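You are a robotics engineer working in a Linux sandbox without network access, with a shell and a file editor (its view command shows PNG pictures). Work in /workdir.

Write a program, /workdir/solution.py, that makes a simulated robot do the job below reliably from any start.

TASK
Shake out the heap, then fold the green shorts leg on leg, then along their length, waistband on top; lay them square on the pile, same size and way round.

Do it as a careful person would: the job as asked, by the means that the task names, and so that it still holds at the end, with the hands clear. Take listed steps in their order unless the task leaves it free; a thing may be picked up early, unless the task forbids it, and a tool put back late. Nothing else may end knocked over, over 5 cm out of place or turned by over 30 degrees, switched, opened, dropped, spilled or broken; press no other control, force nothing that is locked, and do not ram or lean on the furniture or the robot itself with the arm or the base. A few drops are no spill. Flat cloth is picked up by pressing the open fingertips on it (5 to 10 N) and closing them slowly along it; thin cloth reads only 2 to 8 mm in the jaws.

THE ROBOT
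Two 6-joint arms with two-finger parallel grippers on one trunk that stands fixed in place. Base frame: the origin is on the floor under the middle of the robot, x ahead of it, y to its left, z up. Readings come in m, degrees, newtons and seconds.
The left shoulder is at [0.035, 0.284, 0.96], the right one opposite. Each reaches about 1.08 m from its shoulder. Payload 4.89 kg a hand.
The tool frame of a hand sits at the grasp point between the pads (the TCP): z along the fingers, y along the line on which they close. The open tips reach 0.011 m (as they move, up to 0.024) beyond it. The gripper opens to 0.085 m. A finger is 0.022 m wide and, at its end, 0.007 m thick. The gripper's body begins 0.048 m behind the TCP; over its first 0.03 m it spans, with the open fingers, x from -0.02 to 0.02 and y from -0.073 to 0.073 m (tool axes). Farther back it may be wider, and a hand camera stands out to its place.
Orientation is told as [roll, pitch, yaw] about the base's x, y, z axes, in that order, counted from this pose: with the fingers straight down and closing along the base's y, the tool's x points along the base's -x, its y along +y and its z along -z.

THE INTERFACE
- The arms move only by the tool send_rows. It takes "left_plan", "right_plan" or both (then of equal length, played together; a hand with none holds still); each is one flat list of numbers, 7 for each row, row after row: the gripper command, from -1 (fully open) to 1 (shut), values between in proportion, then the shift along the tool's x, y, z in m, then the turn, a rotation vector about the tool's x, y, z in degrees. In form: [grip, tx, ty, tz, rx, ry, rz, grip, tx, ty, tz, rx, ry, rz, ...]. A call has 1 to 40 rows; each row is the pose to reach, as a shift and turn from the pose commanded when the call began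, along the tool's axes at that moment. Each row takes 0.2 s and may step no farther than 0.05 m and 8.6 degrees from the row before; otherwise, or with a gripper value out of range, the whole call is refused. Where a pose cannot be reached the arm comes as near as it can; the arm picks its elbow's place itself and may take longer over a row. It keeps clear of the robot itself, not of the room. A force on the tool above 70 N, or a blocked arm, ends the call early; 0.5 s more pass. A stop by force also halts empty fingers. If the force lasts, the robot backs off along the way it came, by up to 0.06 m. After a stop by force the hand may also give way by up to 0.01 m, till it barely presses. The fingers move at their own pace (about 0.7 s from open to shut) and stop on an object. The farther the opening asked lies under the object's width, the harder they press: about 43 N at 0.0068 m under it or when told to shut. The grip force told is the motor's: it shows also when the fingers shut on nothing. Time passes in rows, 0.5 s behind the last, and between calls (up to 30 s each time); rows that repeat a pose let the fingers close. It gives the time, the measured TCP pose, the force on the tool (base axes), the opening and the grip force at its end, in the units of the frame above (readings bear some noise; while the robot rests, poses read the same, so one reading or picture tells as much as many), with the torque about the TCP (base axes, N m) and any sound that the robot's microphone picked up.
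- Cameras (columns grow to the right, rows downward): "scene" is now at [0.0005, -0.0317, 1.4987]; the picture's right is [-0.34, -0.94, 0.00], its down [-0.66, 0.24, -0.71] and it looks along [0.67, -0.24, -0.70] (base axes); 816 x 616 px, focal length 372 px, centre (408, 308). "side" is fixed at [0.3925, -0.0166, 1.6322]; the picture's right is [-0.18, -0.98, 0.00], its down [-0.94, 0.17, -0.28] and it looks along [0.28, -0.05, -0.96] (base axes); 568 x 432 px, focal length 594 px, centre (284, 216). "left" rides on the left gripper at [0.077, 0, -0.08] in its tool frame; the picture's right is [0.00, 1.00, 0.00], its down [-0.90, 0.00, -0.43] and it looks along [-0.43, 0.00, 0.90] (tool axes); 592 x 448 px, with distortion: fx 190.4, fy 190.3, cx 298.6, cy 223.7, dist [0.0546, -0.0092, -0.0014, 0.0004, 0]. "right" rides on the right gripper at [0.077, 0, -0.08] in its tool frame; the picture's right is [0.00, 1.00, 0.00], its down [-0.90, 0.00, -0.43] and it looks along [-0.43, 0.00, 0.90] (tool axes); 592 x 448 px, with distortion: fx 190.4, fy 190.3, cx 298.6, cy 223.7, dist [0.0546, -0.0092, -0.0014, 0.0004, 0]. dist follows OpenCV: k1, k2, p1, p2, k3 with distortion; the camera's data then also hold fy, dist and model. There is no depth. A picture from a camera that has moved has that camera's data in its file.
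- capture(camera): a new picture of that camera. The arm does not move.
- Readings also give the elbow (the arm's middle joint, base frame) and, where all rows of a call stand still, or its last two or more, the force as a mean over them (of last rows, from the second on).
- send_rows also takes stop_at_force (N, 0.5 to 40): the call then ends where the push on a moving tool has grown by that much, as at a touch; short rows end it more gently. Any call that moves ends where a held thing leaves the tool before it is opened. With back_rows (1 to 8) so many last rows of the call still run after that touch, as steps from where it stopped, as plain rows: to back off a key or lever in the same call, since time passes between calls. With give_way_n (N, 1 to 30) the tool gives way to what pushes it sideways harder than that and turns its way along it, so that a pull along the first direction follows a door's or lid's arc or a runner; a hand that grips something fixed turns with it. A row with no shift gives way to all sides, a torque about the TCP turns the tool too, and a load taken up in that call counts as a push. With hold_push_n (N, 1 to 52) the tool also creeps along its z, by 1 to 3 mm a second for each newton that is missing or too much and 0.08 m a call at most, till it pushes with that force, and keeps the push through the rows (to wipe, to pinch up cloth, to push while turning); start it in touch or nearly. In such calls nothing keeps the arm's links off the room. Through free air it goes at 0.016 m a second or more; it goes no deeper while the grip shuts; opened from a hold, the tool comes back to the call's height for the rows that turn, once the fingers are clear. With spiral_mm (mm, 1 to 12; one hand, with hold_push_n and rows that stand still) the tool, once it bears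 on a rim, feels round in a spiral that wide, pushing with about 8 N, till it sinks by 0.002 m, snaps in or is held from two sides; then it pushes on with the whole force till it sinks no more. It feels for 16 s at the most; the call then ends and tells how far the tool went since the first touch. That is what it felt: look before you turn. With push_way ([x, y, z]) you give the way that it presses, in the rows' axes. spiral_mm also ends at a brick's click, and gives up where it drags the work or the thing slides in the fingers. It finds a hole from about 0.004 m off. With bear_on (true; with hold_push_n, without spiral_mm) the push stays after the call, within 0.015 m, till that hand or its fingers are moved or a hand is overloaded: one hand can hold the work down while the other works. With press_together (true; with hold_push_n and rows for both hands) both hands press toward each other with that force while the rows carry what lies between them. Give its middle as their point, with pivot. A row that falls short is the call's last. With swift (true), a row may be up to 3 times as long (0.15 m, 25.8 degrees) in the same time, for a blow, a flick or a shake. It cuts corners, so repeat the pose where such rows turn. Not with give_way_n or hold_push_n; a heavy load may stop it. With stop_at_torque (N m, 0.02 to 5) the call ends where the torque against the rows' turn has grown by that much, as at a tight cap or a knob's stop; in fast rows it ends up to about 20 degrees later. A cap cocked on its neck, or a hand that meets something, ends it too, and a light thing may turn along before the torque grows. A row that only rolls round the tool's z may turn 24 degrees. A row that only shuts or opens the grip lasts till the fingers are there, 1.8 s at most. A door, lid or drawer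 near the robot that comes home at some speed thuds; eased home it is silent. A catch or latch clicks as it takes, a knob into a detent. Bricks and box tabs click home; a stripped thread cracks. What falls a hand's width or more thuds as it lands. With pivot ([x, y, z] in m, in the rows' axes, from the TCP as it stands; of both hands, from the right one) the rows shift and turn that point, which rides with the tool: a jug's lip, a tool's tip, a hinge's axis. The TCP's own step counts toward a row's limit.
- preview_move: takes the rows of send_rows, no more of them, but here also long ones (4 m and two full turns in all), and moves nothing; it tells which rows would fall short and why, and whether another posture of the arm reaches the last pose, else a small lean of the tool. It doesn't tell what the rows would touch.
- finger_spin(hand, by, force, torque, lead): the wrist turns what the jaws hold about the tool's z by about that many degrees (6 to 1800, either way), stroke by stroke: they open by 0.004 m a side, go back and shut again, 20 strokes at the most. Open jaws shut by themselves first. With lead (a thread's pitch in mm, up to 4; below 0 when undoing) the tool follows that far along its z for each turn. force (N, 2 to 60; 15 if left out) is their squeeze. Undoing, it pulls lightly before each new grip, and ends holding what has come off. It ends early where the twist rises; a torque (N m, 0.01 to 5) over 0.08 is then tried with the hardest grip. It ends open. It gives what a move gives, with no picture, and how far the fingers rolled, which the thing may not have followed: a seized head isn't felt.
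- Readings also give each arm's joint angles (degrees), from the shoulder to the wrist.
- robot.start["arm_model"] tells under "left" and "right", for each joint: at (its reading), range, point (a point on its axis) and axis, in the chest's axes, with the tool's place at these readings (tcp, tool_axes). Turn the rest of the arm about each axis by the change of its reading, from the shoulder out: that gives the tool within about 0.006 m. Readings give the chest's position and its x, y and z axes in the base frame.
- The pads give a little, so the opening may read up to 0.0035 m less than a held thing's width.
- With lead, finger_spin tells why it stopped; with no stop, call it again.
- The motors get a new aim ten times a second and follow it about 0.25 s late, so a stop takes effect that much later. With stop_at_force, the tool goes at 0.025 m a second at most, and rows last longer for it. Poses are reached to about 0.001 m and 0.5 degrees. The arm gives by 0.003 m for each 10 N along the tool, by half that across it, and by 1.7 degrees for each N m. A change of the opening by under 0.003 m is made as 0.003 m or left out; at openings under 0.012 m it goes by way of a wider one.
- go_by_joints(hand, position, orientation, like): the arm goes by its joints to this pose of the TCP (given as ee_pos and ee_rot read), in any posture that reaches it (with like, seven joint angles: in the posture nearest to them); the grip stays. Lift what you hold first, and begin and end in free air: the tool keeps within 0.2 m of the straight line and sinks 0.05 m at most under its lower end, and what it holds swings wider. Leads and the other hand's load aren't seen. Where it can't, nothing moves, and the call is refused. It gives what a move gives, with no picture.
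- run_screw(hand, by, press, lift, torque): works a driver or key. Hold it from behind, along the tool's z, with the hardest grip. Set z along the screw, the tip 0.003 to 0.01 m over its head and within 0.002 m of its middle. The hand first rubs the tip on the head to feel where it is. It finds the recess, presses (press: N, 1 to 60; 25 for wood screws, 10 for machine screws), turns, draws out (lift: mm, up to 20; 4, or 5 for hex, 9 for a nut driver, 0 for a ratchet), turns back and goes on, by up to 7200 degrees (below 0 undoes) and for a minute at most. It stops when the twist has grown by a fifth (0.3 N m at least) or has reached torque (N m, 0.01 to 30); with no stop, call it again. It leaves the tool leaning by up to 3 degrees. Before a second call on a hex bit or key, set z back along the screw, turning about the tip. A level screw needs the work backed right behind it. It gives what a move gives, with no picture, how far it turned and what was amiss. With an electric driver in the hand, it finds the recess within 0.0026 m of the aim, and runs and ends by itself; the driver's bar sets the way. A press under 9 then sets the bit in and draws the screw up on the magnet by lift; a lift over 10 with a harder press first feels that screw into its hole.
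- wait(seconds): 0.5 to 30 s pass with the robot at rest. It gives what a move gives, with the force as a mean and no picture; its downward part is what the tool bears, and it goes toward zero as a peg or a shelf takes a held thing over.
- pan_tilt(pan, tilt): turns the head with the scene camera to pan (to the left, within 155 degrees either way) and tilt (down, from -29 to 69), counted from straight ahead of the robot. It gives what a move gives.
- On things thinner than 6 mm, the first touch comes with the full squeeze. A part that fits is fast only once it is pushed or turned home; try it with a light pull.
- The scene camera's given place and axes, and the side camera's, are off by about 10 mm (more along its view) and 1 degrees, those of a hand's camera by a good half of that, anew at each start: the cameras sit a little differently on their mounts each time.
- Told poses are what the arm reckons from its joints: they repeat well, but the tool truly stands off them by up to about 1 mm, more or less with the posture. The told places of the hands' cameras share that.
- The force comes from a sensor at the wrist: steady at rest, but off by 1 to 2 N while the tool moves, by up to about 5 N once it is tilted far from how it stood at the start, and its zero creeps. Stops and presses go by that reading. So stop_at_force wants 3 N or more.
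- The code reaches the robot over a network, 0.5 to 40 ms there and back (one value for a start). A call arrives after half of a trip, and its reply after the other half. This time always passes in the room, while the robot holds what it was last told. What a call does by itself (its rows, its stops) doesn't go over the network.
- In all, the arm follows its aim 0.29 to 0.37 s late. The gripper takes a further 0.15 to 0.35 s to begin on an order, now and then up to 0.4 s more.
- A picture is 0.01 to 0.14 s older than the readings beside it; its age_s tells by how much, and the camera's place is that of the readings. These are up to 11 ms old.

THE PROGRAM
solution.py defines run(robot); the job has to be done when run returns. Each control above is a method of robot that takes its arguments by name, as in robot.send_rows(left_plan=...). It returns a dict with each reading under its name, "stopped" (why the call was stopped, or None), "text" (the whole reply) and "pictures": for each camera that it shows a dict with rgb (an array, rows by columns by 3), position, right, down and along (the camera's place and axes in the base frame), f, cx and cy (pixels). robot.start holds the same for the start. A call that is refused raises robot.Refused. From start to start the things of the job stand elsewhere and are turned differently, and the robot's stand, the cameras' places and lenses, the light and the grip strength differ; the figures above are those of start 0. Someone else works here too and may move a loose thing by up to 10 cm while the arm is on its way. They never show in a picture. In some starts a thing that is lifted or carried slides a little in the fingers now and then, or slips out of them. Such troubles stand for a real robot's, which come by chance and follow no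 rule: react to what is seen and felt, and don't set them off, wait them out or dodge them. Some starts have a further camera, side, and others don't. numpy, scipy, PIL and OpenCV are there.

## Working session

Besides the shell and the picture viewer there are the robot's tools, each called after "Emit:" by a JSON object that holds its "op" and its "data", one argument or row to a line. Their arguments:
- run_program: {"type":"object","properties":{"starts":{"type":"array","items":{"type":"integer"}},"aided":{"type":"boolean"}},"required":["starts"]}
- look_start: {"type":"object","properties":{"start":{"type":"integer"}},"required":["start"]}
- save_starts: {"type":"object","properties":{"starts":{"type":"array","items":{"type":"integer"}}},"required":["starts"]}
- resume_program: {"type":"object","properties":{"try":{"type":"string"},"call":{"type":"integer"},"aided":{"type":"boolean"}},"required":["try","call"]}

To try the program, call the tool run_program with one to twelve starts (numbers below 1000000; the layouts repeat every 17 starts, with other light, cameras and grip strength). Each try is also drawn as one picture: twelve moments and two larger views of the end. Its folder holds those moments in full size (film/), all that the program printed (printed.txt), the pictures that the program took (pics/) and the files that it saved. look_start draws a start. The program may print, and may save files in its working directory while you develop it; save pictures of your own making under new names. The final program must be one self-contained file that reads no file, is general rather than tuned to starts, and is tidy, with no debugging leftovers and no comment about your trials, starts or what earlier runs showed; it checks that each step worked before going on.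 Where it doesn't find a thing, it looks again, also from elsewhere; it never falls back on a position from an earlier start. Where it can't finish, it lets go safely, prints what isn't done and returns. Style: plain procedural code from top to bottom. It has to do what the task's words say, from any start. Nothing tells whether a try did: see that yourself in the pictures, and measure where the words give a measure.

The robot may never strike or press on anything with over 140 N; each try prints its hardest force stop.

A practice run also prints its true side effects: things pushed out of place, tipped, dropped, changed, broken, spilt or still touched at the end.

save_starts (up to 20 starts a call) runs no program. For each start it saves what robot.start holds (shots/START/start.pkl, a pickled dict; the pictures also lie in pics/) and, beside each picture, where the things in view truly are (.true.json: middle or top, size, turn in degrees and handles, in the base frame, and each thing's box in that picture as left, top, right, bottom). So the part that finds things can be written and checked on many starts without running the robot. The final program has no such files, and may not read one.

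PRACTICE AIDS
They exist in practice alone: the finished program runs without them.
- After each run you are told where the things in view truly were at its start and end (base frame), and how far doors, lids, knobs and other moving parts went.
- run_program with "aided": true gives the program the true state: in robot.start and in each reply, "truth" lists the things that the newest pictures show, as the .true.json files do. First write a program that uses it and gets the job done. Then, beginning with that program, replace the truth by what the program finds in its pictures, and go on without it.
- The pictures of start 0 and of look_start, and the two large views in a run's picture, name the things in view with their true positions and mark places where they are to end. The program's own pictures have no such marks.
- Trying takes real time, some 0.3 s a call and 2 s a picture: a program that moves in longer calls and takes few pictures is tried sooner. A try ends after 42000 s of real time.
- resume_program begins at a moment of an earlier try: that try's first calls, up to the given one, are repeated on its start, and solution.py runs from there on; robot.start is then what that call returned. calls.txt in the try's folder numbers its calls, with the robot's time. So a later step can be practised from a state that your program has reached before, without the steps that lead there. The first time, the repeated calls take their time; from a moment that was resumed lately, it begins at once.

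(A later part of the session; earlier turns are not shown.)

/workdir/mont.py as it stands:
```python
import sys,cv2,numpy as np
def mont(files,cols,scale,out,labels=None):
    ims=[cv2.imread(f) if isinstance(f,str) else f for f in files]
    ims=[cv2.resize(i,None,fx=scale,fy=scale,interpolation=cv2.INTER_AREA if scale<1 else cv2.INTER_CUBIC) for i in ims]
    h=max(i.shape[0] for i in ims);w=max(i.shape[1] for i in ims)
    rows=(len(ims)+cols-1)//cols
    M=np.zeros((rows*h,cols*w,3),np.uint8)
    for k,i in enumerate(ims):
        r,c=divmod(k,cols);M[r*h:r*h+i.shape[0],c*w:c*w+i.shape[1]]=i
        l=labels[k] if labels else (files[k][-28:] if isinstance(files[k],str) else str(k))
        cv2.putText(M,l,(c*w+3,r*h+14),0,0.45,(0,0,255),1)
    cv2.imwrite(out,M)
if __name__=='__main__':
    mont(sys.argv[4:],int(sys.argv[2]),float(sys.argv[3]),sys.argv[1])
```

View /workdir/tmp/a.png

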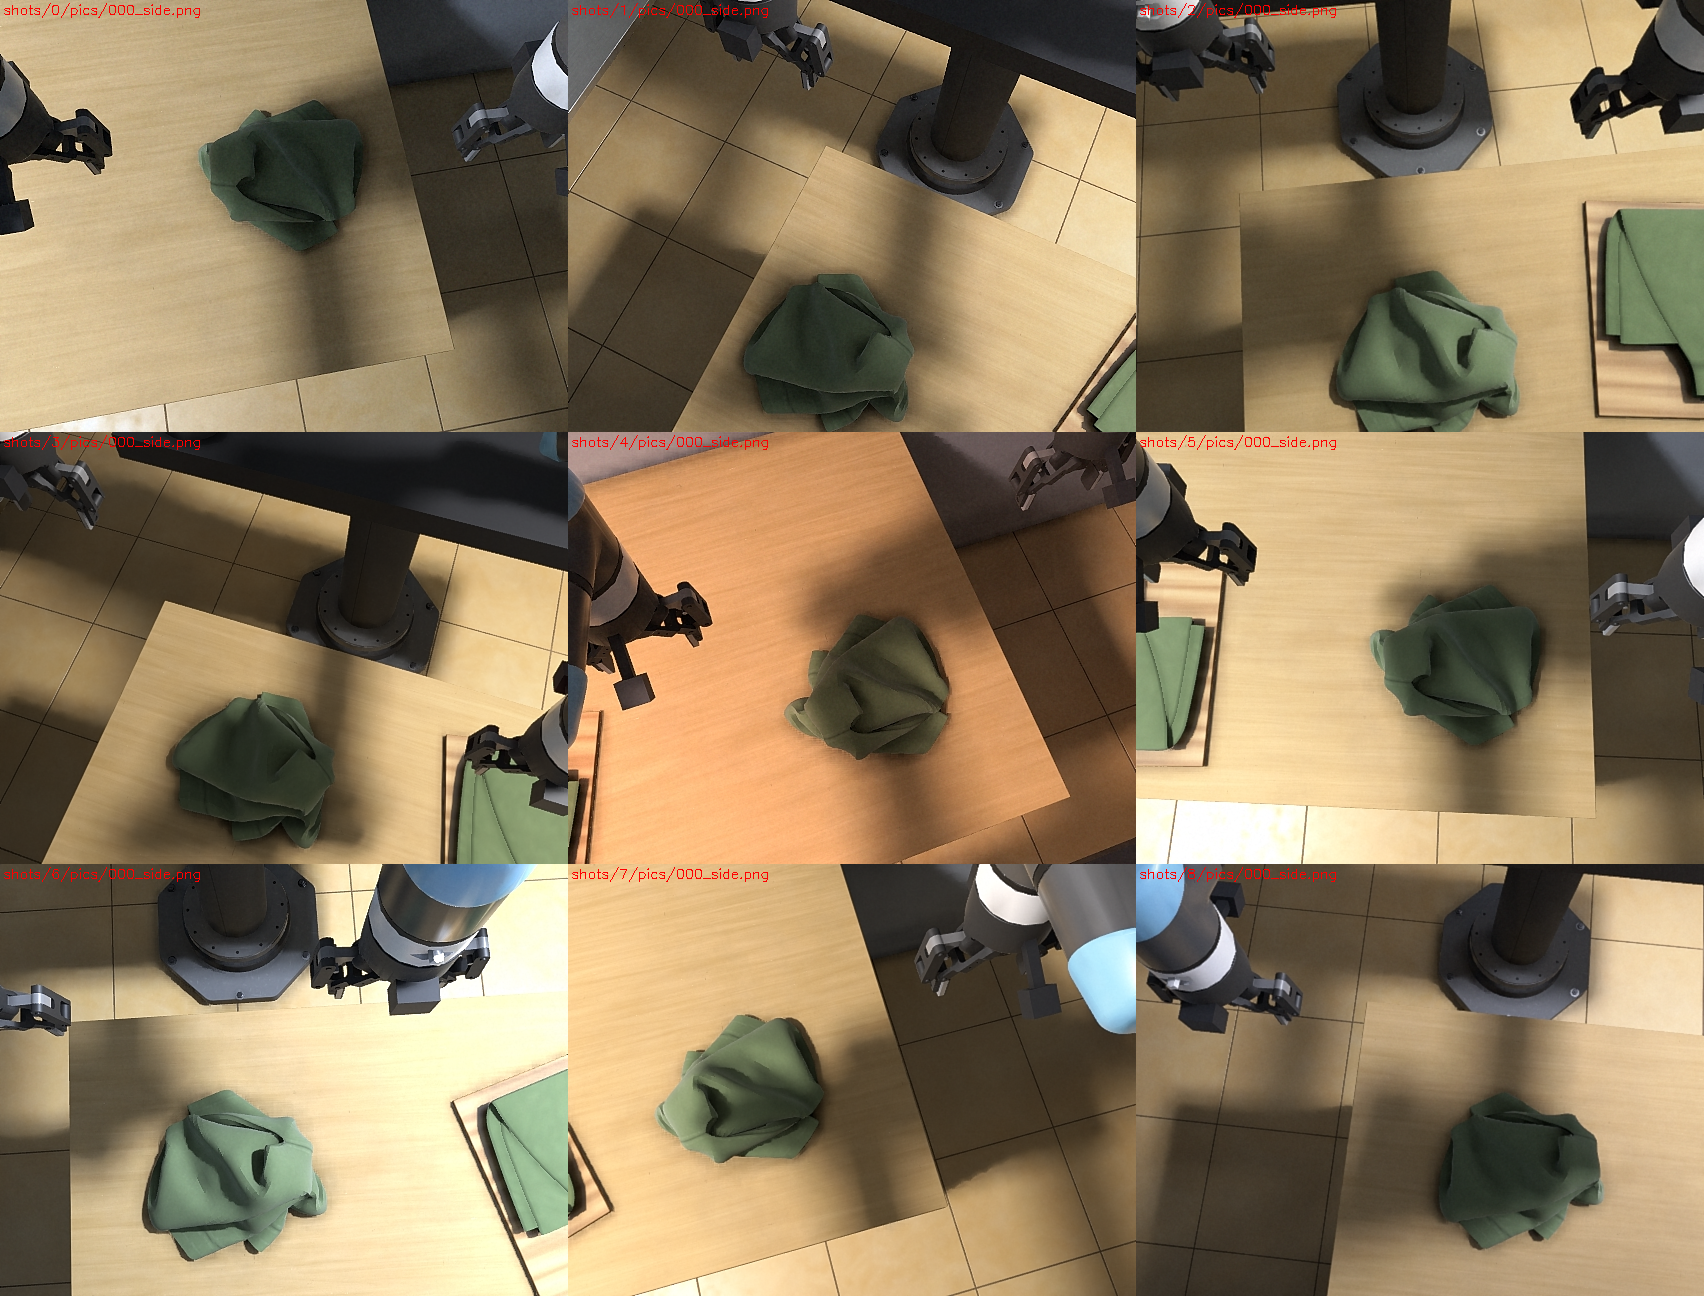

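Emit:
{"op": "look_start", "data": {
  "start": 3
}}

```text
time: 0.0
left_ee_pos: [0.6594, 0.2483, 1.0154]
left_ee_rot: [0.0, 0.0, 0.0]
left_force: [0.0, 0.0, 0.0]
left_moment: [0.0, 0.0, 0.0]
left_gripper_width: 0.085
left_gripper_force: 0.0
left_joint angles: [3.6, 18.0, 0.0, 87.8, 105.8, 90.0, 3.6]
left_elbow: [0.191, 0.405, 1.364]
right_ee_pos: [0.5246, -0.3727, 1.0786]
right_ee_rot: [0.0, -0.1, 0.0]
right_force: [0.0, 0.0, 0.0]
right_moment: [0.0, 0.0, 0.0]
right_gripper_width: 0.085
right_gripper_force: 0.1
right_joint angles: [-10.9, -5.4, 0.0, 104.6, 99.2, 90.0, -10.9]
right_elbow: [0.0218, -0.4059, 1.3831]
chest position: [-0.0001, -0.0001, 0.9601]
chest axes: [[1.0, 0.0004, 0.0], [-0.0004, 1.0, 0.0], [0.0, 0.0, 1.0]]
head pan, tilt: [-2.0, 47.1]
pictures: runs/002_start3/pics/000_scene.png, runs/002_start3/pics/000_right.png, runs/002_start3/pics/000_left.png, runs/002_start3/pics/000_side.png
```

```bash
cd /workdir; python3 - <<'E'
import cv2
a=cv2.imread('runs/002_start3/pics/000_scene.png');b=cv2.imread('runs/002_start3/pics/000_left.png')
import mont
mont.mont([a,b],2,1.2,'tmp/a.png')
E
cat > geo.py <<'E'
import numpy as np,cv2,pickle
def proj(p,X):
    X=np.asarray(X,float);d=X-p['position']
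    z=d@p['along'];x=d@p['right']/z;y=d@p['down']/z
    if p.get('dist') is not None:
        k1,k2,p1,p2,k3=p['dist'];r=x*x+y*y;r=np.minimum(r,4.5)
        s=1+k1*r+k2*r*r+k3*r**3
        x,y=x*s+2*p1*x*y+p2*(r+2*x*x),y*s+p1*(r+2*y*y)+2*p2*x*y
    u=np.stack([p['cx']+p['f']*x,p['cy']+p.get('fy',p['f'])*y],-1)
    u[z<=0.01]=-1e4
    return u
def ortho(p,z,x0,x1,y0,y1,res):
    xs=np.arange(x1,x0,-res);ys=np.arange(y1,y0,-res)
    X=np.stack([*np.meshgrid(xs,ys,indexing='ij'),np.full((len(xs),len(ys)),z)],-1)
    u=proj(p,X).astype(np.float32)
    return cv2.remap(p['rgb'],u[...,0],u[...,1],cv2.INTER_CUBIC)
def load(i): return pickle.load(open(f'/workdir/shots/{i}/start.pkl','rb'))
E
python3 - <<'E'
from geo import *
import mont
ims=[]
for i in range(17):
    s=load(i);im=ortho(s['pictures']['scene'],0.74,0,1.4,-0.7,1.4,0.005)[...,::-1].copy()
    for x in np.arange(0,1.4,.2): cv2.line(im,(0,int((1.4-x)/.005)),(500,int((1.4-x)/.005)),(255,0,0),1)
    for y in np.arange(-.6,1.4,.2): cv2.line(im,(int((1.4-y)/.005),0),(int((1.4-y)/.005),500),(255,0,0) if abs(y)>.01 else (0,0,255),1)
    ims.append(im)
mont.mont(ims,4,1,'tmp/b.png')
E
```

```text
(no output)
```

View /workdir/tmp/a.png

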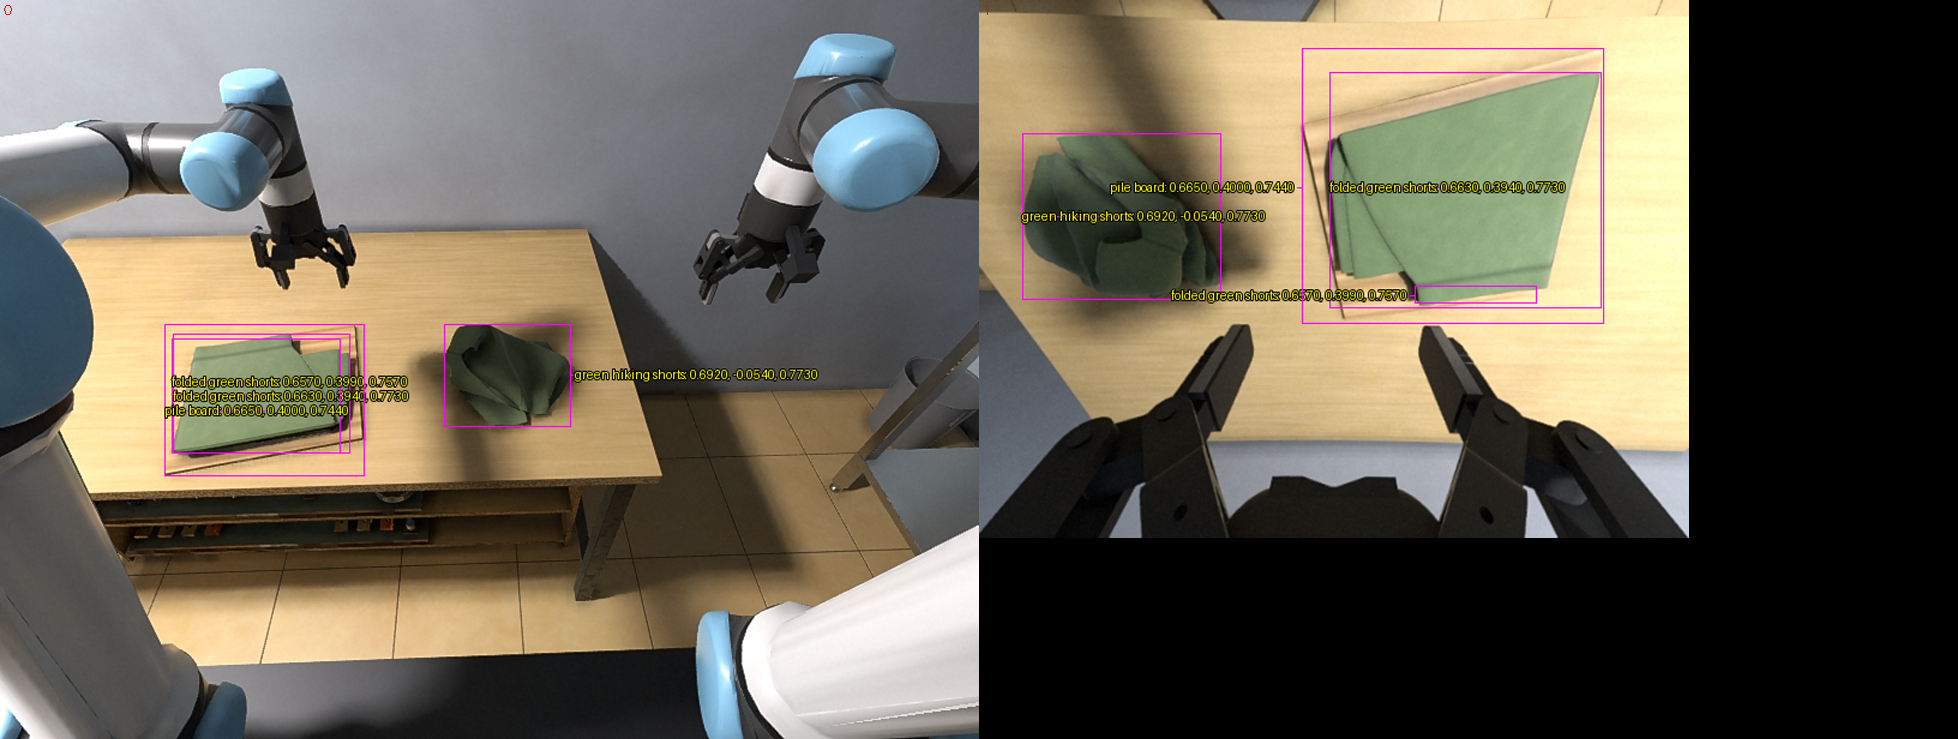

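View /workdir/tmp/b.png

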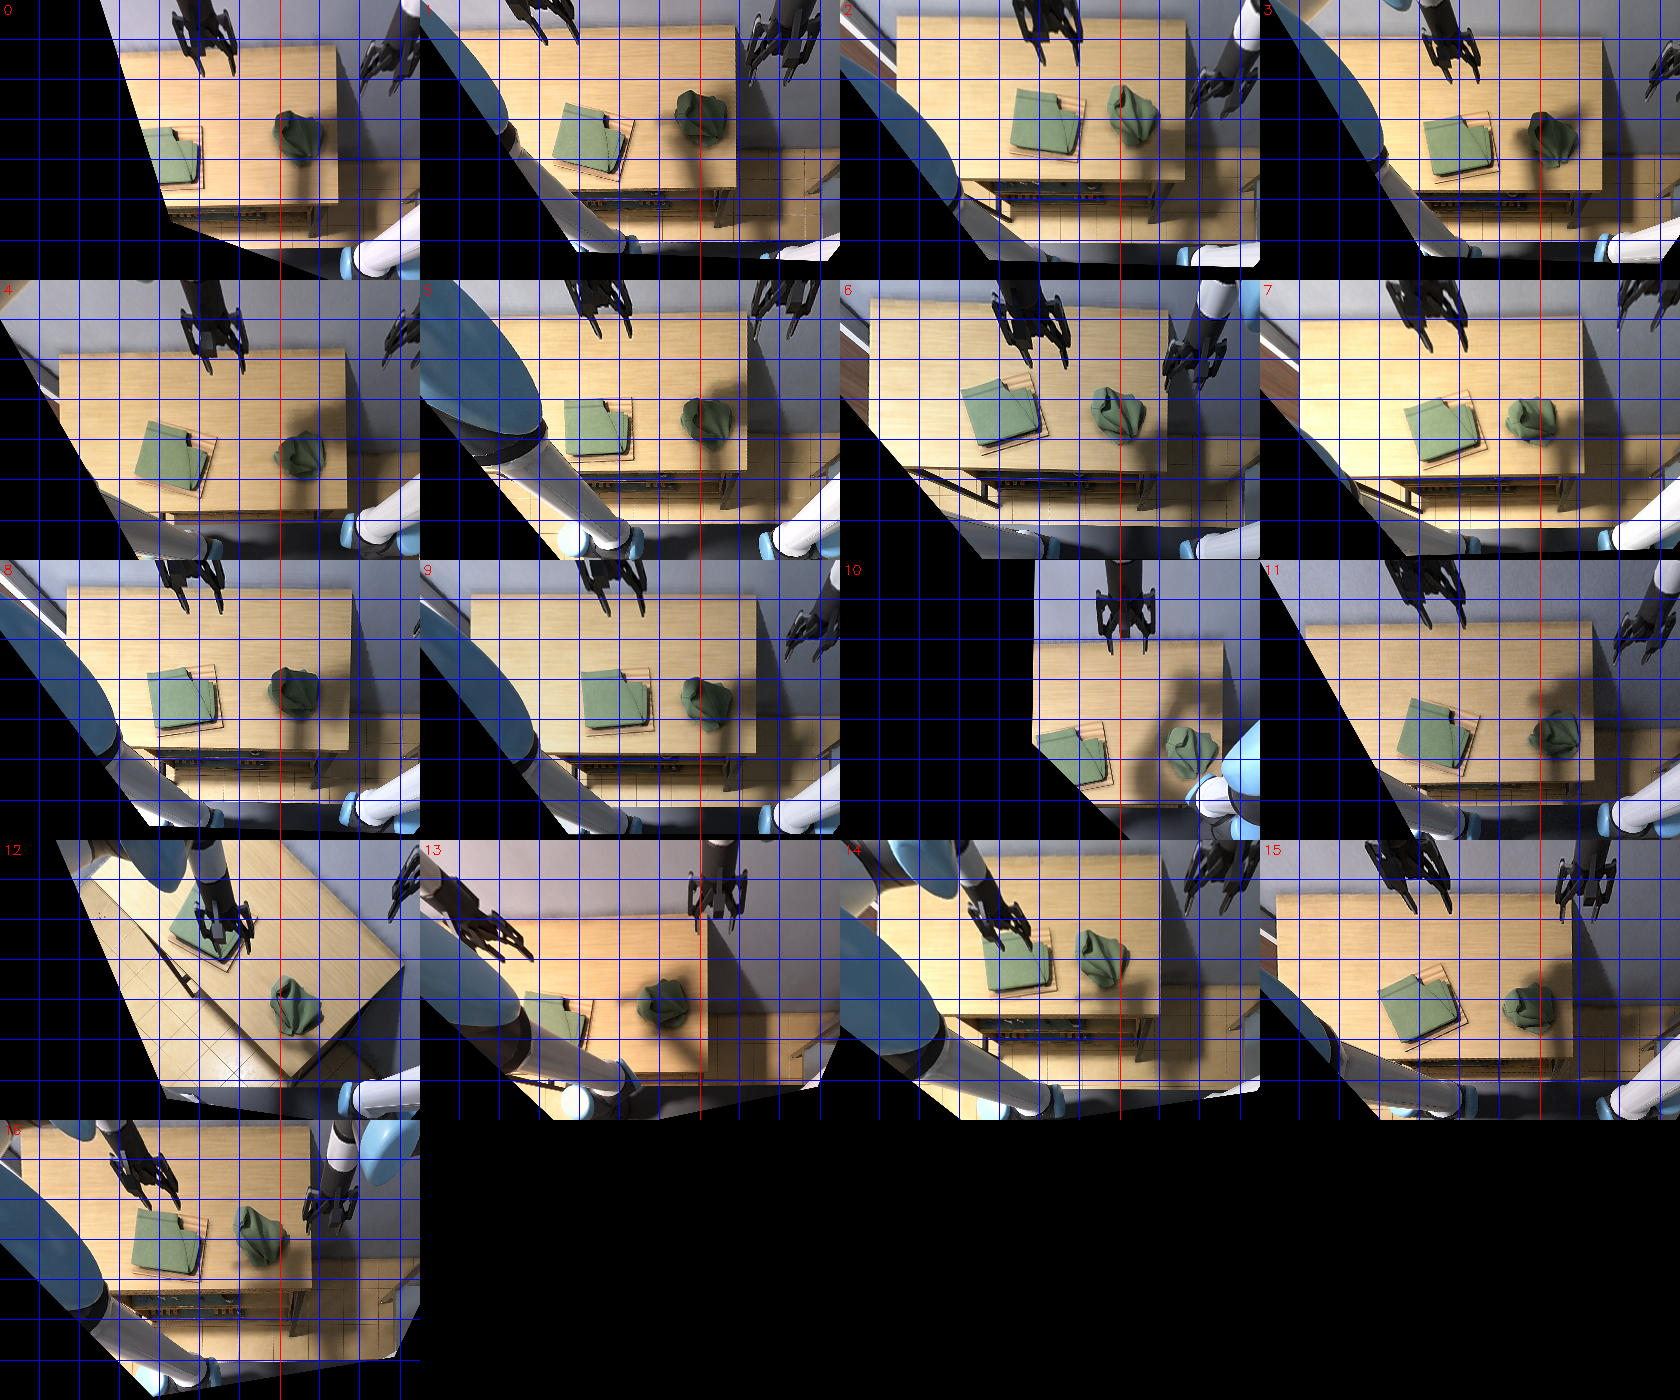

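```bash
cd /workdir; cat > base.py <<'E'
import time, pickle
import numpy as np, cv2
from scipy.spatial.transform import Rotation as Rot

DOWN = np.diag([-1.0, 1.0, -1.0])
HANDS = ("left", "right")
S = {}

def rot(yaw=0, pitch=0, roll=0):
    return Rot.from_euler("xyz", [roll, pitch, yaw], degrees=True).as_matrix() @ DOWN

def note(r):
    S["r"] = r
    return r

def begin(robot):
    S["robot"] = robot
    note(robot.start)
    S["grip"] = {h: (-1.0 if robot.start[h + "_gripper_width"] > 0.04 else 1.0) for h in HANDS}
    S["t0"] = time.time(); S["n"] = 0

def pos(h):
    return np.array(S["r"][h + "_ee_pos"], float)

def ori(h):
    r = S["r"][h + "_ee_rot"]
    return rot(r[2], r[1], r[0])

def play(paths, **kw):
    """paths: hand -> list of (pos, R, grip)"""
    n = len(next(iter(paths.values())))
    for i in range(0, n, 40):
        plans = {}
        for h, path in paths.items():
            p0, R0 = pos(h), ori(h)
            rows = []
            for p, R, g in path[i:i + 40]:
                rows += [float(g), *(R0.T @ (np.asarray(p) - p0)), *Rot.from_matrix(R0.T @ R).as_rotvec(degrees=True)]
                S["grip"][h] = float(g)
            plans[h + "_plan"] = [float(v) for v in rows]
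        r = note(S["robot"].send_rows(**plans, **kw))
        if r["stopped"]:
            break
    return r

def go(*ways, step=0.045, turn=8.0, **kw):
    """ways: dicts hand -> (pos, R, grip) with None = keep"""
    hands = [h for h in HANDS if any(h in w for w in ways)]
    cur = {h: (pos(h), ori(h), S["grip"][h]) for h in hands}
    paths = {h: [] for h in hands}
    for w in ways:
        nxt = {}
        n = w.get("n", 1)
        for h in hands:
            t = list(w.get(h, ())) + [None] * 3
            nxt[h] = tuple(c if v is None else v for c, v in zip(cur[h], t))
            d = np.linalg.norm(np.asarray(nxt[h][0]) - cur[h][0])
            a = Rot.from_matrix(cur[h][1].T @ nxt[h][1]).magnitude() * 180 / np.pi
            n = max(n, int(np.ceil(d / w.get("step", step) - 1e-6)), int(np.ceil(a / turn - 1e-6)))
        for h in hands:
            rv = Rot.from_matrix(cur[h][1].T @ nxt[h][1]).as_rotvec()
            for k in range(1, n + 1):
                f = k / n
                paths[h].append((cur[h][0] + f * (np.asarray(nxt[h][0]) - cur[h][0]), cur[h][1] @ Rot.from_rotvec(f * rv).as_matrix(), cur[h][2] + f * (nxt[h][2] - cur[h][2])))
            cur[h] = (np.asarray(nxt[h][0], float), nxt[h][1], nxt[h][2])
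    return play(paths, **kw)

def log(tag):
    r = S["r"]
    print("[%s] real %.0f t %.1f stop %s" % (tag, time.time() - S["t0"], r["time"], r["stopped"]), *["| %s p %s r %s f %s w %.4f" % (h[0], r[h + "_ee_pos"], r[h + "_ee_rot"], r[h + "_force"], r[h + "_gripper_width"]) for h in HANDS], list(r["pictures"]) if r.get("pictures") else "", flush=True)
    for t in r.get("truth") or []:
        if "hiking" in t["name"]:
            print("    truth", {k: v for k, v in t.items() if k not in ("name", "box")})

def snap(cam, tag=""):
    r = note(S["robot"].capture(camera=cam))
    p = r["pictures"][cam]
    S["n"] += 1
    with open("snap_%02d_%s_%s.pkl" % (S["n"], cam, tag), "wb") as f:
        pickle.dump({**p, "truth": r.get("truth"), "reading": {k: v for k, v in r.items() if k not in ("pictures", "truth")}}, f)
    return p
E
cat > e1.py <<'E'
def run(robot):
    begin(robot)
    log("start")
    print(robot.start["truth"])
    go({"left": ([0.70, 0.39, 0.93], rot(0, 20))}); log("pile"); print(S["r"]["text"])
    snap("left", "pile"); log("snap")
    go({"left": ([0.66, 0.22, 0.84], rot(90, -20))}); log("pile side")
    snap("left", "pile2")
    go({"left": ([0.66, 0.35, 1.0], rot(0))}, {"left": ([0.5, 0.5, 1.05], rot(0)), "right": ([0.72, -0.054, 0.98], rot(0, 20))}); log("heap")
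    snap("right", "heap")
    go({"right": ([0.69, -0.054, 0.9], rot(0))}); log("above")
    go({"right": ([0.69, -0.054, 0.79], rot(0))}); log("down")
    snap("right", "down")
    go({"right": (None, None, 1), "n": 4}, {"n": 3}); log("shut")
    go({"right": ([0.69, -0.054, 1.4], rot(0))}); log("lift")
    snap("scene", "lift"); log("lift")
E
cat base.py e1.py > solution.py
```

```text
(no output)
```

Emit:
{"op": "run_program", "data": {
  "starts": [3],
  "aided": true
}}

```text
start 3: the program crashed; ended at 2 s after 2 calls; force stops 0; side effects: none; picture: runs/003_start3/film.png
truly, at the start (base frame, m): green hiking shorts middle [0.692, -0.054, 0.773], its own corners (two of the hem, then the upper outer ends) [[0.652, -0.026, 0.741], [0.611, -0.136, 0.741], [0.705, -0.192, 0.745], [0.788, -0.066, 0.743]], the middle of its top edge [0.681, -0.133, 0.741], 19% lying open; folded green shorts middle [0.663, 0.394, 0.773], turned -78.0 degrees; folded green shorts middle [0.657, 0.399, 0.757], turned -80.0 degrees; pile board middle [0.665, 0.4, 0.744], turned -79.0 degrees
truly, at the end (base frame, m): green hiking shorts middle [0.692, -0.054, 0.773], its own corners (two of the hem, then the upper outer ends) [[0.652, -0.026, 0.741], [0.611, -0.136, 0.741], [0.705, -0.192, 0.745], [0.788, -0.066, 0.743]], the middle of its top edge [0.681, -0.133, 0.741], 19% lying open; folded green shorts middle [0.663, 0.394, 0.773], turned -78.0 degrees; folded green shorts middle [0.657, 0.399, 0.757], turned -80.0 degrees; pile board middle [0.665, 0.4, 0.744], turned -79.0 degrees
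0.663, 0.394, 0.773], 'size': [0.317, 0.278, 0.016], 'yaw': -78.0, 'tilt': 0, 'foot_top_z': [0.765, 0.781]}, {'name': 'folded green shorts', 'centre': [0.657, 0.399, 0.757], 'size': [0.317, 0.278, 0.016], 'yaw': -80.0, 'tilt': 0, 'foot_top_z': [0.746, 0.767]}, {'name': 'pile board', 'centre': [0.665, 0.4, 0.744], 'size': [0.34, 0.32, 0.009], 'yaw': -79.0, 'tilt': 0, 'foot_top_z': [0.74, 0.749]}]
[pile] real 4 t 1.5 stop None | l p [0.7, 0.3898, 0.9307] r [-0.1, 19.9, 0.0] f [-0.1, 1.3, 0.8] w 0.0850 | r p [0.5245, -0.3728, 1.0786] r [0.0, -0.1, 0.0] f [-0.3, 0.8, 0.6] w 0.0850 
    truth {'centre': [0.692, -0.054, 0.773], 'corners': [[0.564, -0.032, 0.743], [0.641, -0.179, 0.748], [0.781, -0.158, 0.75], [0.776, 0.045, 0.742]], 'top_z': 0.86, 'own_corners': [[0.652, -0.026, 0.741], [0.611, -0.136, 0.741], [0.705, -0.192, 0.745], [0.788, -0.066, 0.743]], 'lies_open': 0.19, 'neck': [0.681, -0.133, 0.741]}
time: 1.5
left_ee_pos: [0.7, 0.3898, 0.9307]
left_ee_rot: [-0.1, 19.9, 0.0]
left_force: [-0.1, 1.3, 0.8]
left_moment: [-0.16, -0.04, 0.11]
left_gripper_width: 0.085
left_gripper_force: 0.1
left_joint angles: [-8.3, 34.8, 0.0, 72.7, 87.7, 92.7, -7.8]
left_elbow: [0.3009, 0.4478, 1.309]
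right_ee_pos: [0.5245, -0.3728, 1.0786]
right_ee_rot: [0.0, -0.1, 0.0]
right_force: [-0.3, 0.8, 0.6]
right_moment: [-0.12, -0.07, 0.0]
right_gripper_width: 0.085
right_gripper_force: 0.0
right_joint angles: [-10.9, -5.4, 0.0, 104.6, 99.3, 90.0, -10.9]
right_elbow: [0.0218, -0.4059, 1.3831]
left joints allow a turn about the tool's z of: [160.0, -180.0]
chest position: [-0.0001, -0.0002, 0.9601]
chest axes: [[1.0, 0.0, 0.0], [0.0, 1.0, 0.0002], [0.0, -0.0002, 1.0]]
head pan, tilt: [-2.0, 47.1]
Traceback (most recent call last):
  File "solution.py", line 87, in run
    snap("left", "pile"); log("snap")
                          ~~~^^^^^^^^
  File "solution.py", line 70, in log
    print("[%s] real %.0f t %.1f stop %s" % (tag, time.time() - S["t0"], r["time"], r["stopped"]), *["| %s p %s r %s f %s w %.4f" % (h[0], r[h + "_ee_pos"], r[h + "_ee_rot"], r[h + "_force"], r[h + "_gripper_width"]) for h in HANDS], list(r["pictures"]) if r.get("pictures") else "", flush=True)
                                                                         ~^^^^^^^^
KeyError: 'time'
```

```bash
cd /workdir; ls -R runs | tail -50
```

```text
002_start3
003_start3

runs/002_start3:
pics

runs/002_start3/pics:
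000_left.json
000_left.png
000_right.json
000_right.png
000_scene.json
000_scene.png
000_side.json
000_side.png

runs/003_start3:
calls.txt
film
film.png
pics
printed.txt
snap_01_left_pile.pkl
solution.py

runs/003_start3/film:
00_0s.png
01_0s.png
02_0s.png
03_0s.png
04_0s.png
05_0s.png
06_2s.png
07_2s.png
08_2s.png
09_2s.png
10_2s.png
11_2s.png

runs/003_start3/pics:
000_left.json
000_left.png
000_right.json
000_right.png
000_scene.json
000_scene.png
000_side.json
000_side.png
002_left.json
002_left.png
```

```bash
cd /workdir; python3 - <<'E'
s=open('base.py').read()
s=s.replace('r = note(S["robot"].capture(camera=cam))','r = S["robot"].capture(camera=cam)')
s=s.replace('for k, v in r.items() if k not in ("pictures", "truth")','for k, v in S["r"].items() if k not in ("pictures", "truth")')
open('base.py','w').write(s)
E
sed -i 's/    print(robot.start\["truth"\])//; s/; print(S\["r"\]\["text"\])//' e1.py; cat base.py e1.py > solution.py
```

```text
(no output)
```

Emit:
{"op": "run_program", "data": {
  "starts": [3],
  "aided": true
}}

```text
start 3: the program ran to its end; ended at 20 s after 12 calls; force stops 0; side effects: hire shorts is still touched; picture: runs/004_start3/film.png
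truly, at the start (base frame, m): green hiking shorts middle [0.692, -0.054, 0.773], its own corners (two of the hem, then the upper outer ends) [[0.652, -0.026, 0.741], [0.611, -0.136, 0.741], [0.705, -0.192, 0.745], [0.788, -0.066, 0.743]], the middle of its top edge [0.681, -0.133, 0.741], 19% lying open; folded green shorts middle [0.663, 0.394, 0.773], turned -78.0 degrees; folded green shorts middle [0.657, 0.399, 0.757], turned -80.0 degrees; pile board middle [0.665, 0.4, 0.744], turned -79.0 degrees
truly, at the end (base frame, m): green hiking shorts middle [0.696, -0.047, 1.113], its own corners (two of the hem, then the upper outer ends) [[0.614, 0.002, 0.818], [0.617, -0.087, 1.085], [0.694, -0.106, 1.091], [0.734, -0.081, 1.027]], the middle of its top edge [0.691, -0.085, 1.119], 10% lying open; folded green shorts middle [0.663, 0.394, 0.773], turned -78.0 degrees; folded green shorts middle [0.657, 0.399, 0.757], turned -80.0 degrees; pile board middle [0.665, 0.4, 0.744], turned -79.0 degrees
 0.0850 | r p [0.6901, -0.0541, 0.901] r [0.2, 0.4, 0.0] f [-0.6, 0.4, 0.1] w 0.0850 
    truth {'centre': [0.692, -0.054, 0.773], 'corners': [[0.564, -0.032, 0.743], [0.641, -0.179, 0.748], [0.781, -0.158, 0.75], [0.776, 0.045, 0.742]], 'top_z': 0.86, 'own_corners': [[0.652, -0.026, 0.741], [0.611, -0.136, 0.741], [0.705, -0.192, 0.745], [0.788, -0.066, 0.743]], 'lies_open': 0.19, 'neck': [0.681, -0.133, 0.741]}
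[down] real 48 t 12.6 stop None | l p [0.5014, 0.501, 1.0498] r [-0.1, 0.0, -0.1] f [0.7, 0.2, 0.1] w 0.0850 | r p [0.6914, -0.0537, 0.7911] r [0.3, -0.3, 0.1] f [0.4, 1.0, 5.4] w 0.0854 
    truth {'centre': [0.691, -0.051, 0.763], 'corners': [[0.583, -0.133, 0.753], [0.775, -0.164, 0.752], [0.775, 0.045, 0.742], [0.64, 0.051, 0.773]], 'top_z': 0.814, 'own_corners': [[0.652, -0.026, 0.741], [0.61, -0.136, 0.741], [0.705, -0.192, 0.745], [0.789, -0.066, 0.743]], 'lies_open': 0.19, 'neck': [0.681, -0.133, 0.741]}
[shut] real 185 t 17.1 stop None | l p [0.5011, 0.501, 1.0499] r [-0.1, 0.0, -0.1] f [0.5, 0.1, 0.2] w 0.0850 | r p [0.692, -0.0549, 0.7945] r [0.2, -0.7, 0.1] f [-0.7, -1.1, 11.1] w 0.0133 
    truth {'centre': [0.692, -0.053, 0.76], 'corners': [[0.56, -0.033, 0.742], [0.606, -0.153, 0.743], [0.778, -0.164, 0.752], [0.772, 0.046, 0.742]], 'top_z': 0.816, 'own_corners': [[0.652, -0.026, 0.741], [0.612, -0.14, 0.741], [0.702, -0.193, 0.745], [0.791, -0.067, 0.743]], 'lies_open': 0.18, 'neck': [0.681, -0.132, 0.743]}
[lift] real 275 t 20.1 stop None | l p [0.5015, 0.501, 1.0498] r [-0.1, 0.0, -0.1] f [0.3, 0.2, 0.2] w 0.0850 | r p [0.6921, -0.0508, 1.2496] r [-0.3, 0.0, -0.3] f [0.0, 0.6, -3.0] w 0.0117 
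    truth {'centre': [0.697, -0.047, 1.113], 'corners': [[0.586, -0.088, 1.212], [0.772, -0.107, 1.116], [0.815, -0.032, 1.055], [0.619, 0.017, 0.817]], 'top_z': 1.265, 'own_corners': [[0.617, 0.003, 0.817], [0.617, -0.086, 1.085], [0.694, -0.106, 1.091], [0.735, -0.081, 1.027]], 'lies_open': 0.1, 'neck': [0.691, -0.085, 1.119]}
[lift] real 277 t 20.1 stop None | l p [0.5015, 0.501, 1.0498] r [-0.1, 0.0, -0.1] f [0.3, 0.2, 0.2] w 0.0850 | r p [0.6921, -0.0508, 1.2496] r [-0.3, 0.0, -0.3] f [0.0, 0.6, -3.0] w 0.0117 
    truth {'centre': [0.697, -0.047, 1.113], 'corners': [[0.586, -0.088, 1.212], [0.772, -0.107, 1.116], [0.815, -0.032, 1.055], [0.619, 0.017, 0.817]], 'top_z': 1.265, 'own_corners': [[0.617, 0.003, 0.817], [0.617, -0.086, 1.085], [0.694, -0.106, 1.091], [0.735, -0.081, 1.027]], 'lies_open': 0.1, 'neck': [0.691, -0.085, 1.119]}
```

```bash
cd /workdir; d=$(ls -d runs/* | tail -1); cat $d/printed.txt | cut -c1-330; cat $d/calls.txt | cut -c1-150; python3 mont.py tmp/a.png 2 1.5 $(ls $d/pics/*.png | grep -v 000_ | head -4)
```

```text
[start] real 0 t 0.0 stop None | l p [0.6594, 0.2483, 1.0154] r [0.0, 0.0, 0.0] f [0.0, 0.0, 0.0] w 0.0850 | r p [0.5246, -0.3727, 1.0786] r [0.0, -0.1, 0.0] f [0.0, 0.0, 0.0] w 0.0850 ['scene', 'right', 'left', 'side']
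    truth {'centre': [0.692, -0.054, 0.773], 'corners': [[0.564, -0.032, 0.743], [0.641, -0.179, 0.748], [0.781, -0.158, 0.75], [0.776, 0.045, 0.742]], 'top_z': 0.86, 'own_corners': [[0.652, -0.026, 0.741], [0.611, -0.136, 0.741], [0.705, -0.192, 0.745], [0.788, -0.066, 0.743]], 'lies_open': 0.19, 'neck': [0.681, -0.133, 0.741]}
[pile] real 3 t 1.5 stop None | l p [0.6998, 0.3897, 0.9302] r [-0.1, 20.1, 0.0] f [0.1, 0.9, 0.6] w 0.0850 | r p [0.5243, -0.373, 1.0787] r [0.0, -0.1, 0.0] f [0.1, 1.1, 0.7] w 0.0850 
    truth {'centre': [0.692, -0.054, 0.773], 'corners': [[0.564, -0.032, 0.743], [0.641, -0.179, 0.748], [0.781, -0.158, 0.75], [0.776, 0.045, 0.742]], 'top_z': 0.86, 'own_corners': [[0.652, -0.026, 0.741], [0.611, -0.136, 0.741], [0.705, -0.192, 0.745], [0.788, -0.066, 0.743]], 'lies_open': 0.19, 'neck': [0.681, -0.133, 0.741]}
[snap] real 4 t 1.5 stop None | l p [0.6998, 0.3897, 0.9302] r [-0.1, 20.1, 0.0] f [0.1, 0.9, 0.6] w 0.0850 | r p [0.5243, -0.373, 1.0787] r [0.0, -0.1, 0.0] f [0.1, 1.1, 0.7] w 0.0850 
    truth {'centre': [0.692, -0.054, 0.773], 'corners': [[0.564, -0.032, 0.743], [0.641, -0.179, 0.748], [0.781, -0.158, 0.75], [0.776, 0.045, 0.742]], 'top_z': 0.86, 'own_corners': [[0.652, -0.026, 0.741], [0.611, -0.136, 0.741], [0.705, -0.192, 0.745], [0.788, -0.066, 0.743]], 'lies_open': 0.19, 'neck': [0.681, -0.133, 0.741]}
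[pile side] real 11 t 4.8 stop None | l p [0.6599, 0.2206, 0.8388] r [-0.2, -20.3, 90.3] f [0.5, 0.1, 0.4] w 0.0850 | r p [0.5244, -0.3729, 1.0786] r [0.0, -0.1, 0.0] f [0.2, 0.8, 0.5] w 0.0850 
    truth {'centre': [0.692, -0.054, 0.773], 'corners': [[0.564, -0.032, 0.743], [0.641, -0.179, 0.748], [0.781, -0.158, 0.75], [0.776, 0.045, 0.742]], 'top_z': 0.86, 'own_corners': [[0.652, -0.026, 0.741], [0.611, -0.136, 0.741], [0.705, -0.192, 0.745], [0.788, -0.066, 0.743]], 'lies_open': 0.19, 'neck': [0.681, -0.133, 0.741]}
[heap] real 21 t 9.9 stop None | l p [0.5012, 0.501, 1.0498] r [-0.1, 0.0, -0.1] f [0.4, -0.1, 0.0] w 0.0850 | r p [0.7195, -0.0541, 0.9796] r [0.0, 19.9, 0.1] f [0.2, -0.1, -0.1] w 0.0850 
    truth {'centre': [0.692, -0.054, 0.773], 'corners': [[0.564, -0.032, 0.743], [0.641, -0.179, 0.748], [0.781, -0.158, 0.75], [0.776, 0.045, 0.742]], 'top_z': 0.86, 'own_corners': [[0.652, -0.026, 0.741], [0.611, -0.136, 0.741], [0.705, -0.192, 0.745], [0.788, -0.066, 0.743]], 'lies_open': 0.19, 'neck': [0.681, -0.133, 0.741]}
[above] real 27 t 11.2 stop None | l p [0.5013, 0.5008, 1.0497] r [-0.1, 0.0, -0.1] f [0.2, 0.2, -0.1] w 0.0850 | r p [0.6901, -0.0541, 0.901] r [0.2, 0.4, 0.0] f [-0.6, 0.4, 0.1] w 0.0850 
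    truth {'centre': [0.692, -0.054, 0.773], 'corners': [[0.564, -0.032, 0.743], [0.641, -0.179, 0.748], [0.781, -0.158, 0.75], [0.776, 0.045, 0.742]], 'top_z': 0.86, 'own_corners': [[0.652, -0.026, 0.741], [0.611, -0.136, 0.741], [0.705, -0.192, 0.745], [0.788, -0.066, 0.743]], 'lies_open': 0.19, 'neck': [0.681, -0.133, 0.741]}
[down] real 48 t 12.6 stop None | l p [0.5014, 0.501, 1.0498] r [-0.1, 0.0, -0.1] f [0.7, 0.2, 0.1] w 0.0850 | r p [0.6914, -0.0537, 0.7911] r [0.3, -0.3, 0.1] f [0.4, 1.0, 5.4] w 0.0854 
    truth {'centre': [0.691, -0.051, 0.763], 'corners': [[0.583, -0.133, 0.753], [0.775, -0.164, 0.752], [0.775, 0.045, 0.742], [0.64, 0.051, 0.773]], 'top_z': 0.814, 'own_corners': [[0.652, -0.026, 0.741], [0.61, -0.136, 0.741], [0.705, -0.192, 0.745], [0.789, -0.066, 0.743]], 'lies_open': 0.19, 'neck': [0.681, -0.133, 0.741]}
[shut] real 185 t 17.1 stop None | l p [0.5011, 0.501, 1.0499] r [-0.1, 0.0, -0.1] f [0.5, 0.1, 0.2] w 0.0850 | r p [0.692, -0.0549, 0.7945] r [0.2, -0.7, 0.1] f [-0.7, -1.1, 11.1] w 0.0133 
    truth {'centre': [0.692, -0.053, 0.76], 'corners': [[0.56, -0.033, 0.742], [0.606, -0.153, 0.743], [0.778, -0.164, 0.752], [0.772, 0.046, 0.742]], 'top_z': 0.816, 'own_corners': [[0.652, -0.026, 0.741], [0.612, -0.14, 0.741], [0.702, -0.193, 0.745], [0.791, -0.067, 0.743]], 'lies_open': 0.18, 'neck': [0.681, -0.132, 0.743]}
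[lift] real 275 t 20.1 stop None | l p [0.5015, 0.501, 1.0498] r [-0.1, 0.0, -0.1] f [0.3, 0.2, 0.2] w 0.0850 | r p [0.6921, -0.0508, 1.2496] r [-0.3, 0.0, -0.3] f [0.0, 0.6, -3.0] w 0.0117 
    truth {'centre': [0.697, -0.047, 1.113], 'corners': [[0.586, -0.088, 1.212], [0.772, -0.107, 1.116], [0.815, -0.032, 1.055], [0.619, 0.017, 0.817]], 'top_z': 1.265, 'own_corners': [[0.617, 0.003, 0.817], [0.617, -0.086, 1.085], [0.694, -0.106, 1.091], [0.735, -0.081, 1.027]], 'lies_open': 0.1, 'neck': [0.691, -0.085, 1.119]}
[lift] real 277 t 20.1 stop None | l p [0.5015, 0.501, 1.0498] r [-0.1, 0.0, -0.1] f [0.3, 0.2, 0.2] w 0.0850 | r p [0.6921, -0.0508, 1.2496] r [-0.3, 0.0, -0.3] f [0.0, 0.6, -3.0] w 0.0117 
    truth {'centre': [0.697, -0.047, 1.113], 'corners': [[0.586, -0.088, 1.212], [0.772, -0.107, 1.116], [0.815, -0.032, 1.055], [0.619, 0.017, 0.817]], 'top_z': 1.265, 'own_corners': [[0.617, 0.003, 0.817], [0.617, -0.086, 1.085], [0.694, -0.106, 1.091], [0.735, -0.081, 1.027]], 'lies_open': 0.1, 'neck': [0.691, -0.085, 1.119]}
1 1.5 s send_rows
2 1.5 s capture
3 4.8 s send_rows
4 4.8 s capture
5 9.9 s send_rows
6 9.9 s capture
7 11.2 s send_rows
8 12.6 s send_rows
9 12.6 s capture
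10 17.1 s send_rows
11 20.1 s send_rows
12 20.2 s capture
```

View /workdir/tmp/a.png

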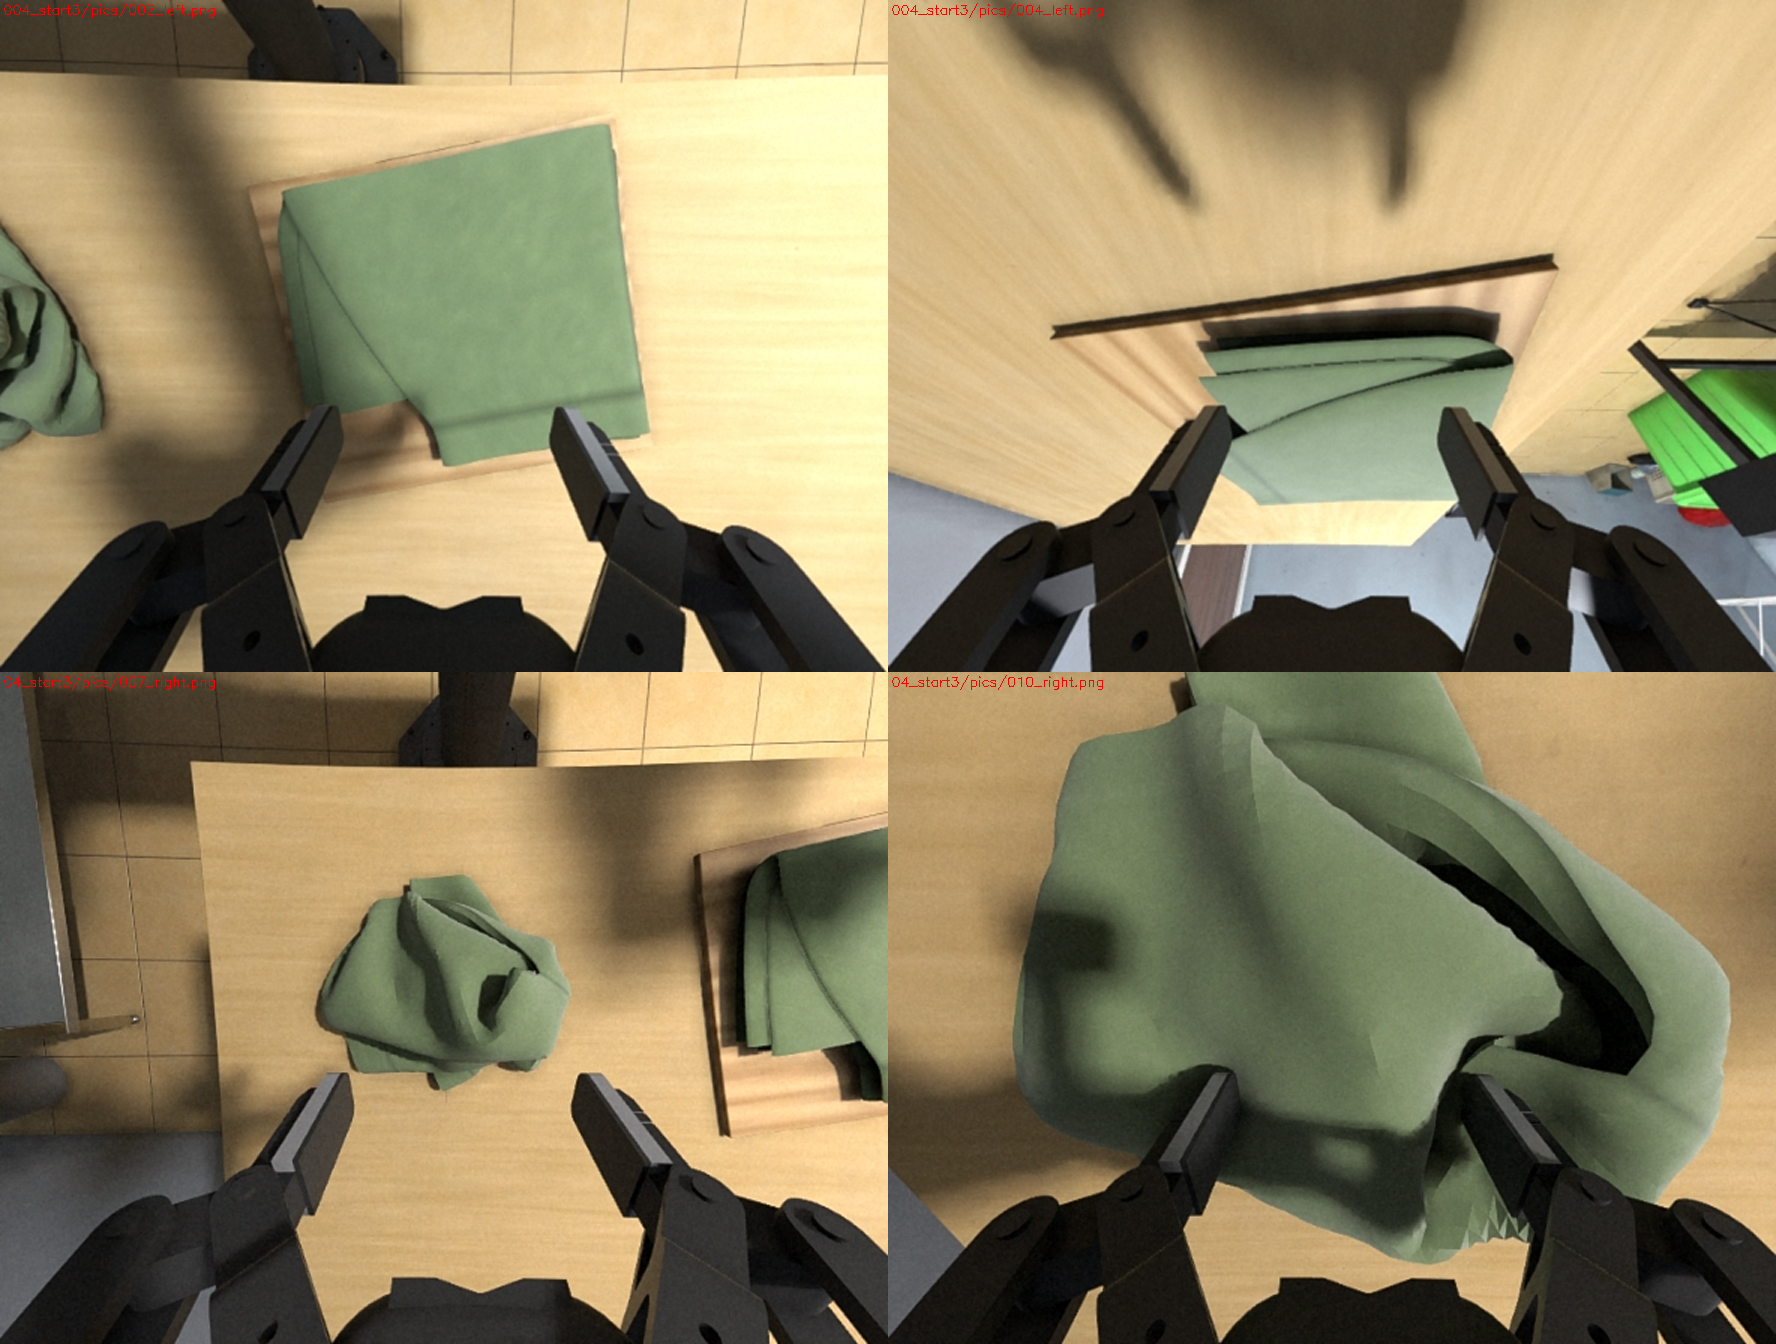

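```bash
cd /workdir; ls runs/004_start3/pics runs/004_start3/film; python3 mont.py tmp/a.png 2 1.1 runs/004_start3/pics/*_scene.png
```

```text
runs/004_start3/film:
00_0s.png
01_0s.png
02_10s.png
03_10s.png
04_10s.png
05_17s.png
06_17s.png
07_20s.png
08_20s.png
09_20s.png
10_20s.png
11_20s.png

runs/004_start3/pics:
000_left.json
000_left.png
000_right.json
000_right.png
000_scene.json
000_scene.png
000_side.json
000_side.png
002_left.json
002_left.png
004_left.json
004_left.png
007_right.json
007_right.png
010_right.json
010_right.png
014_scene.json
014_scene.png
```

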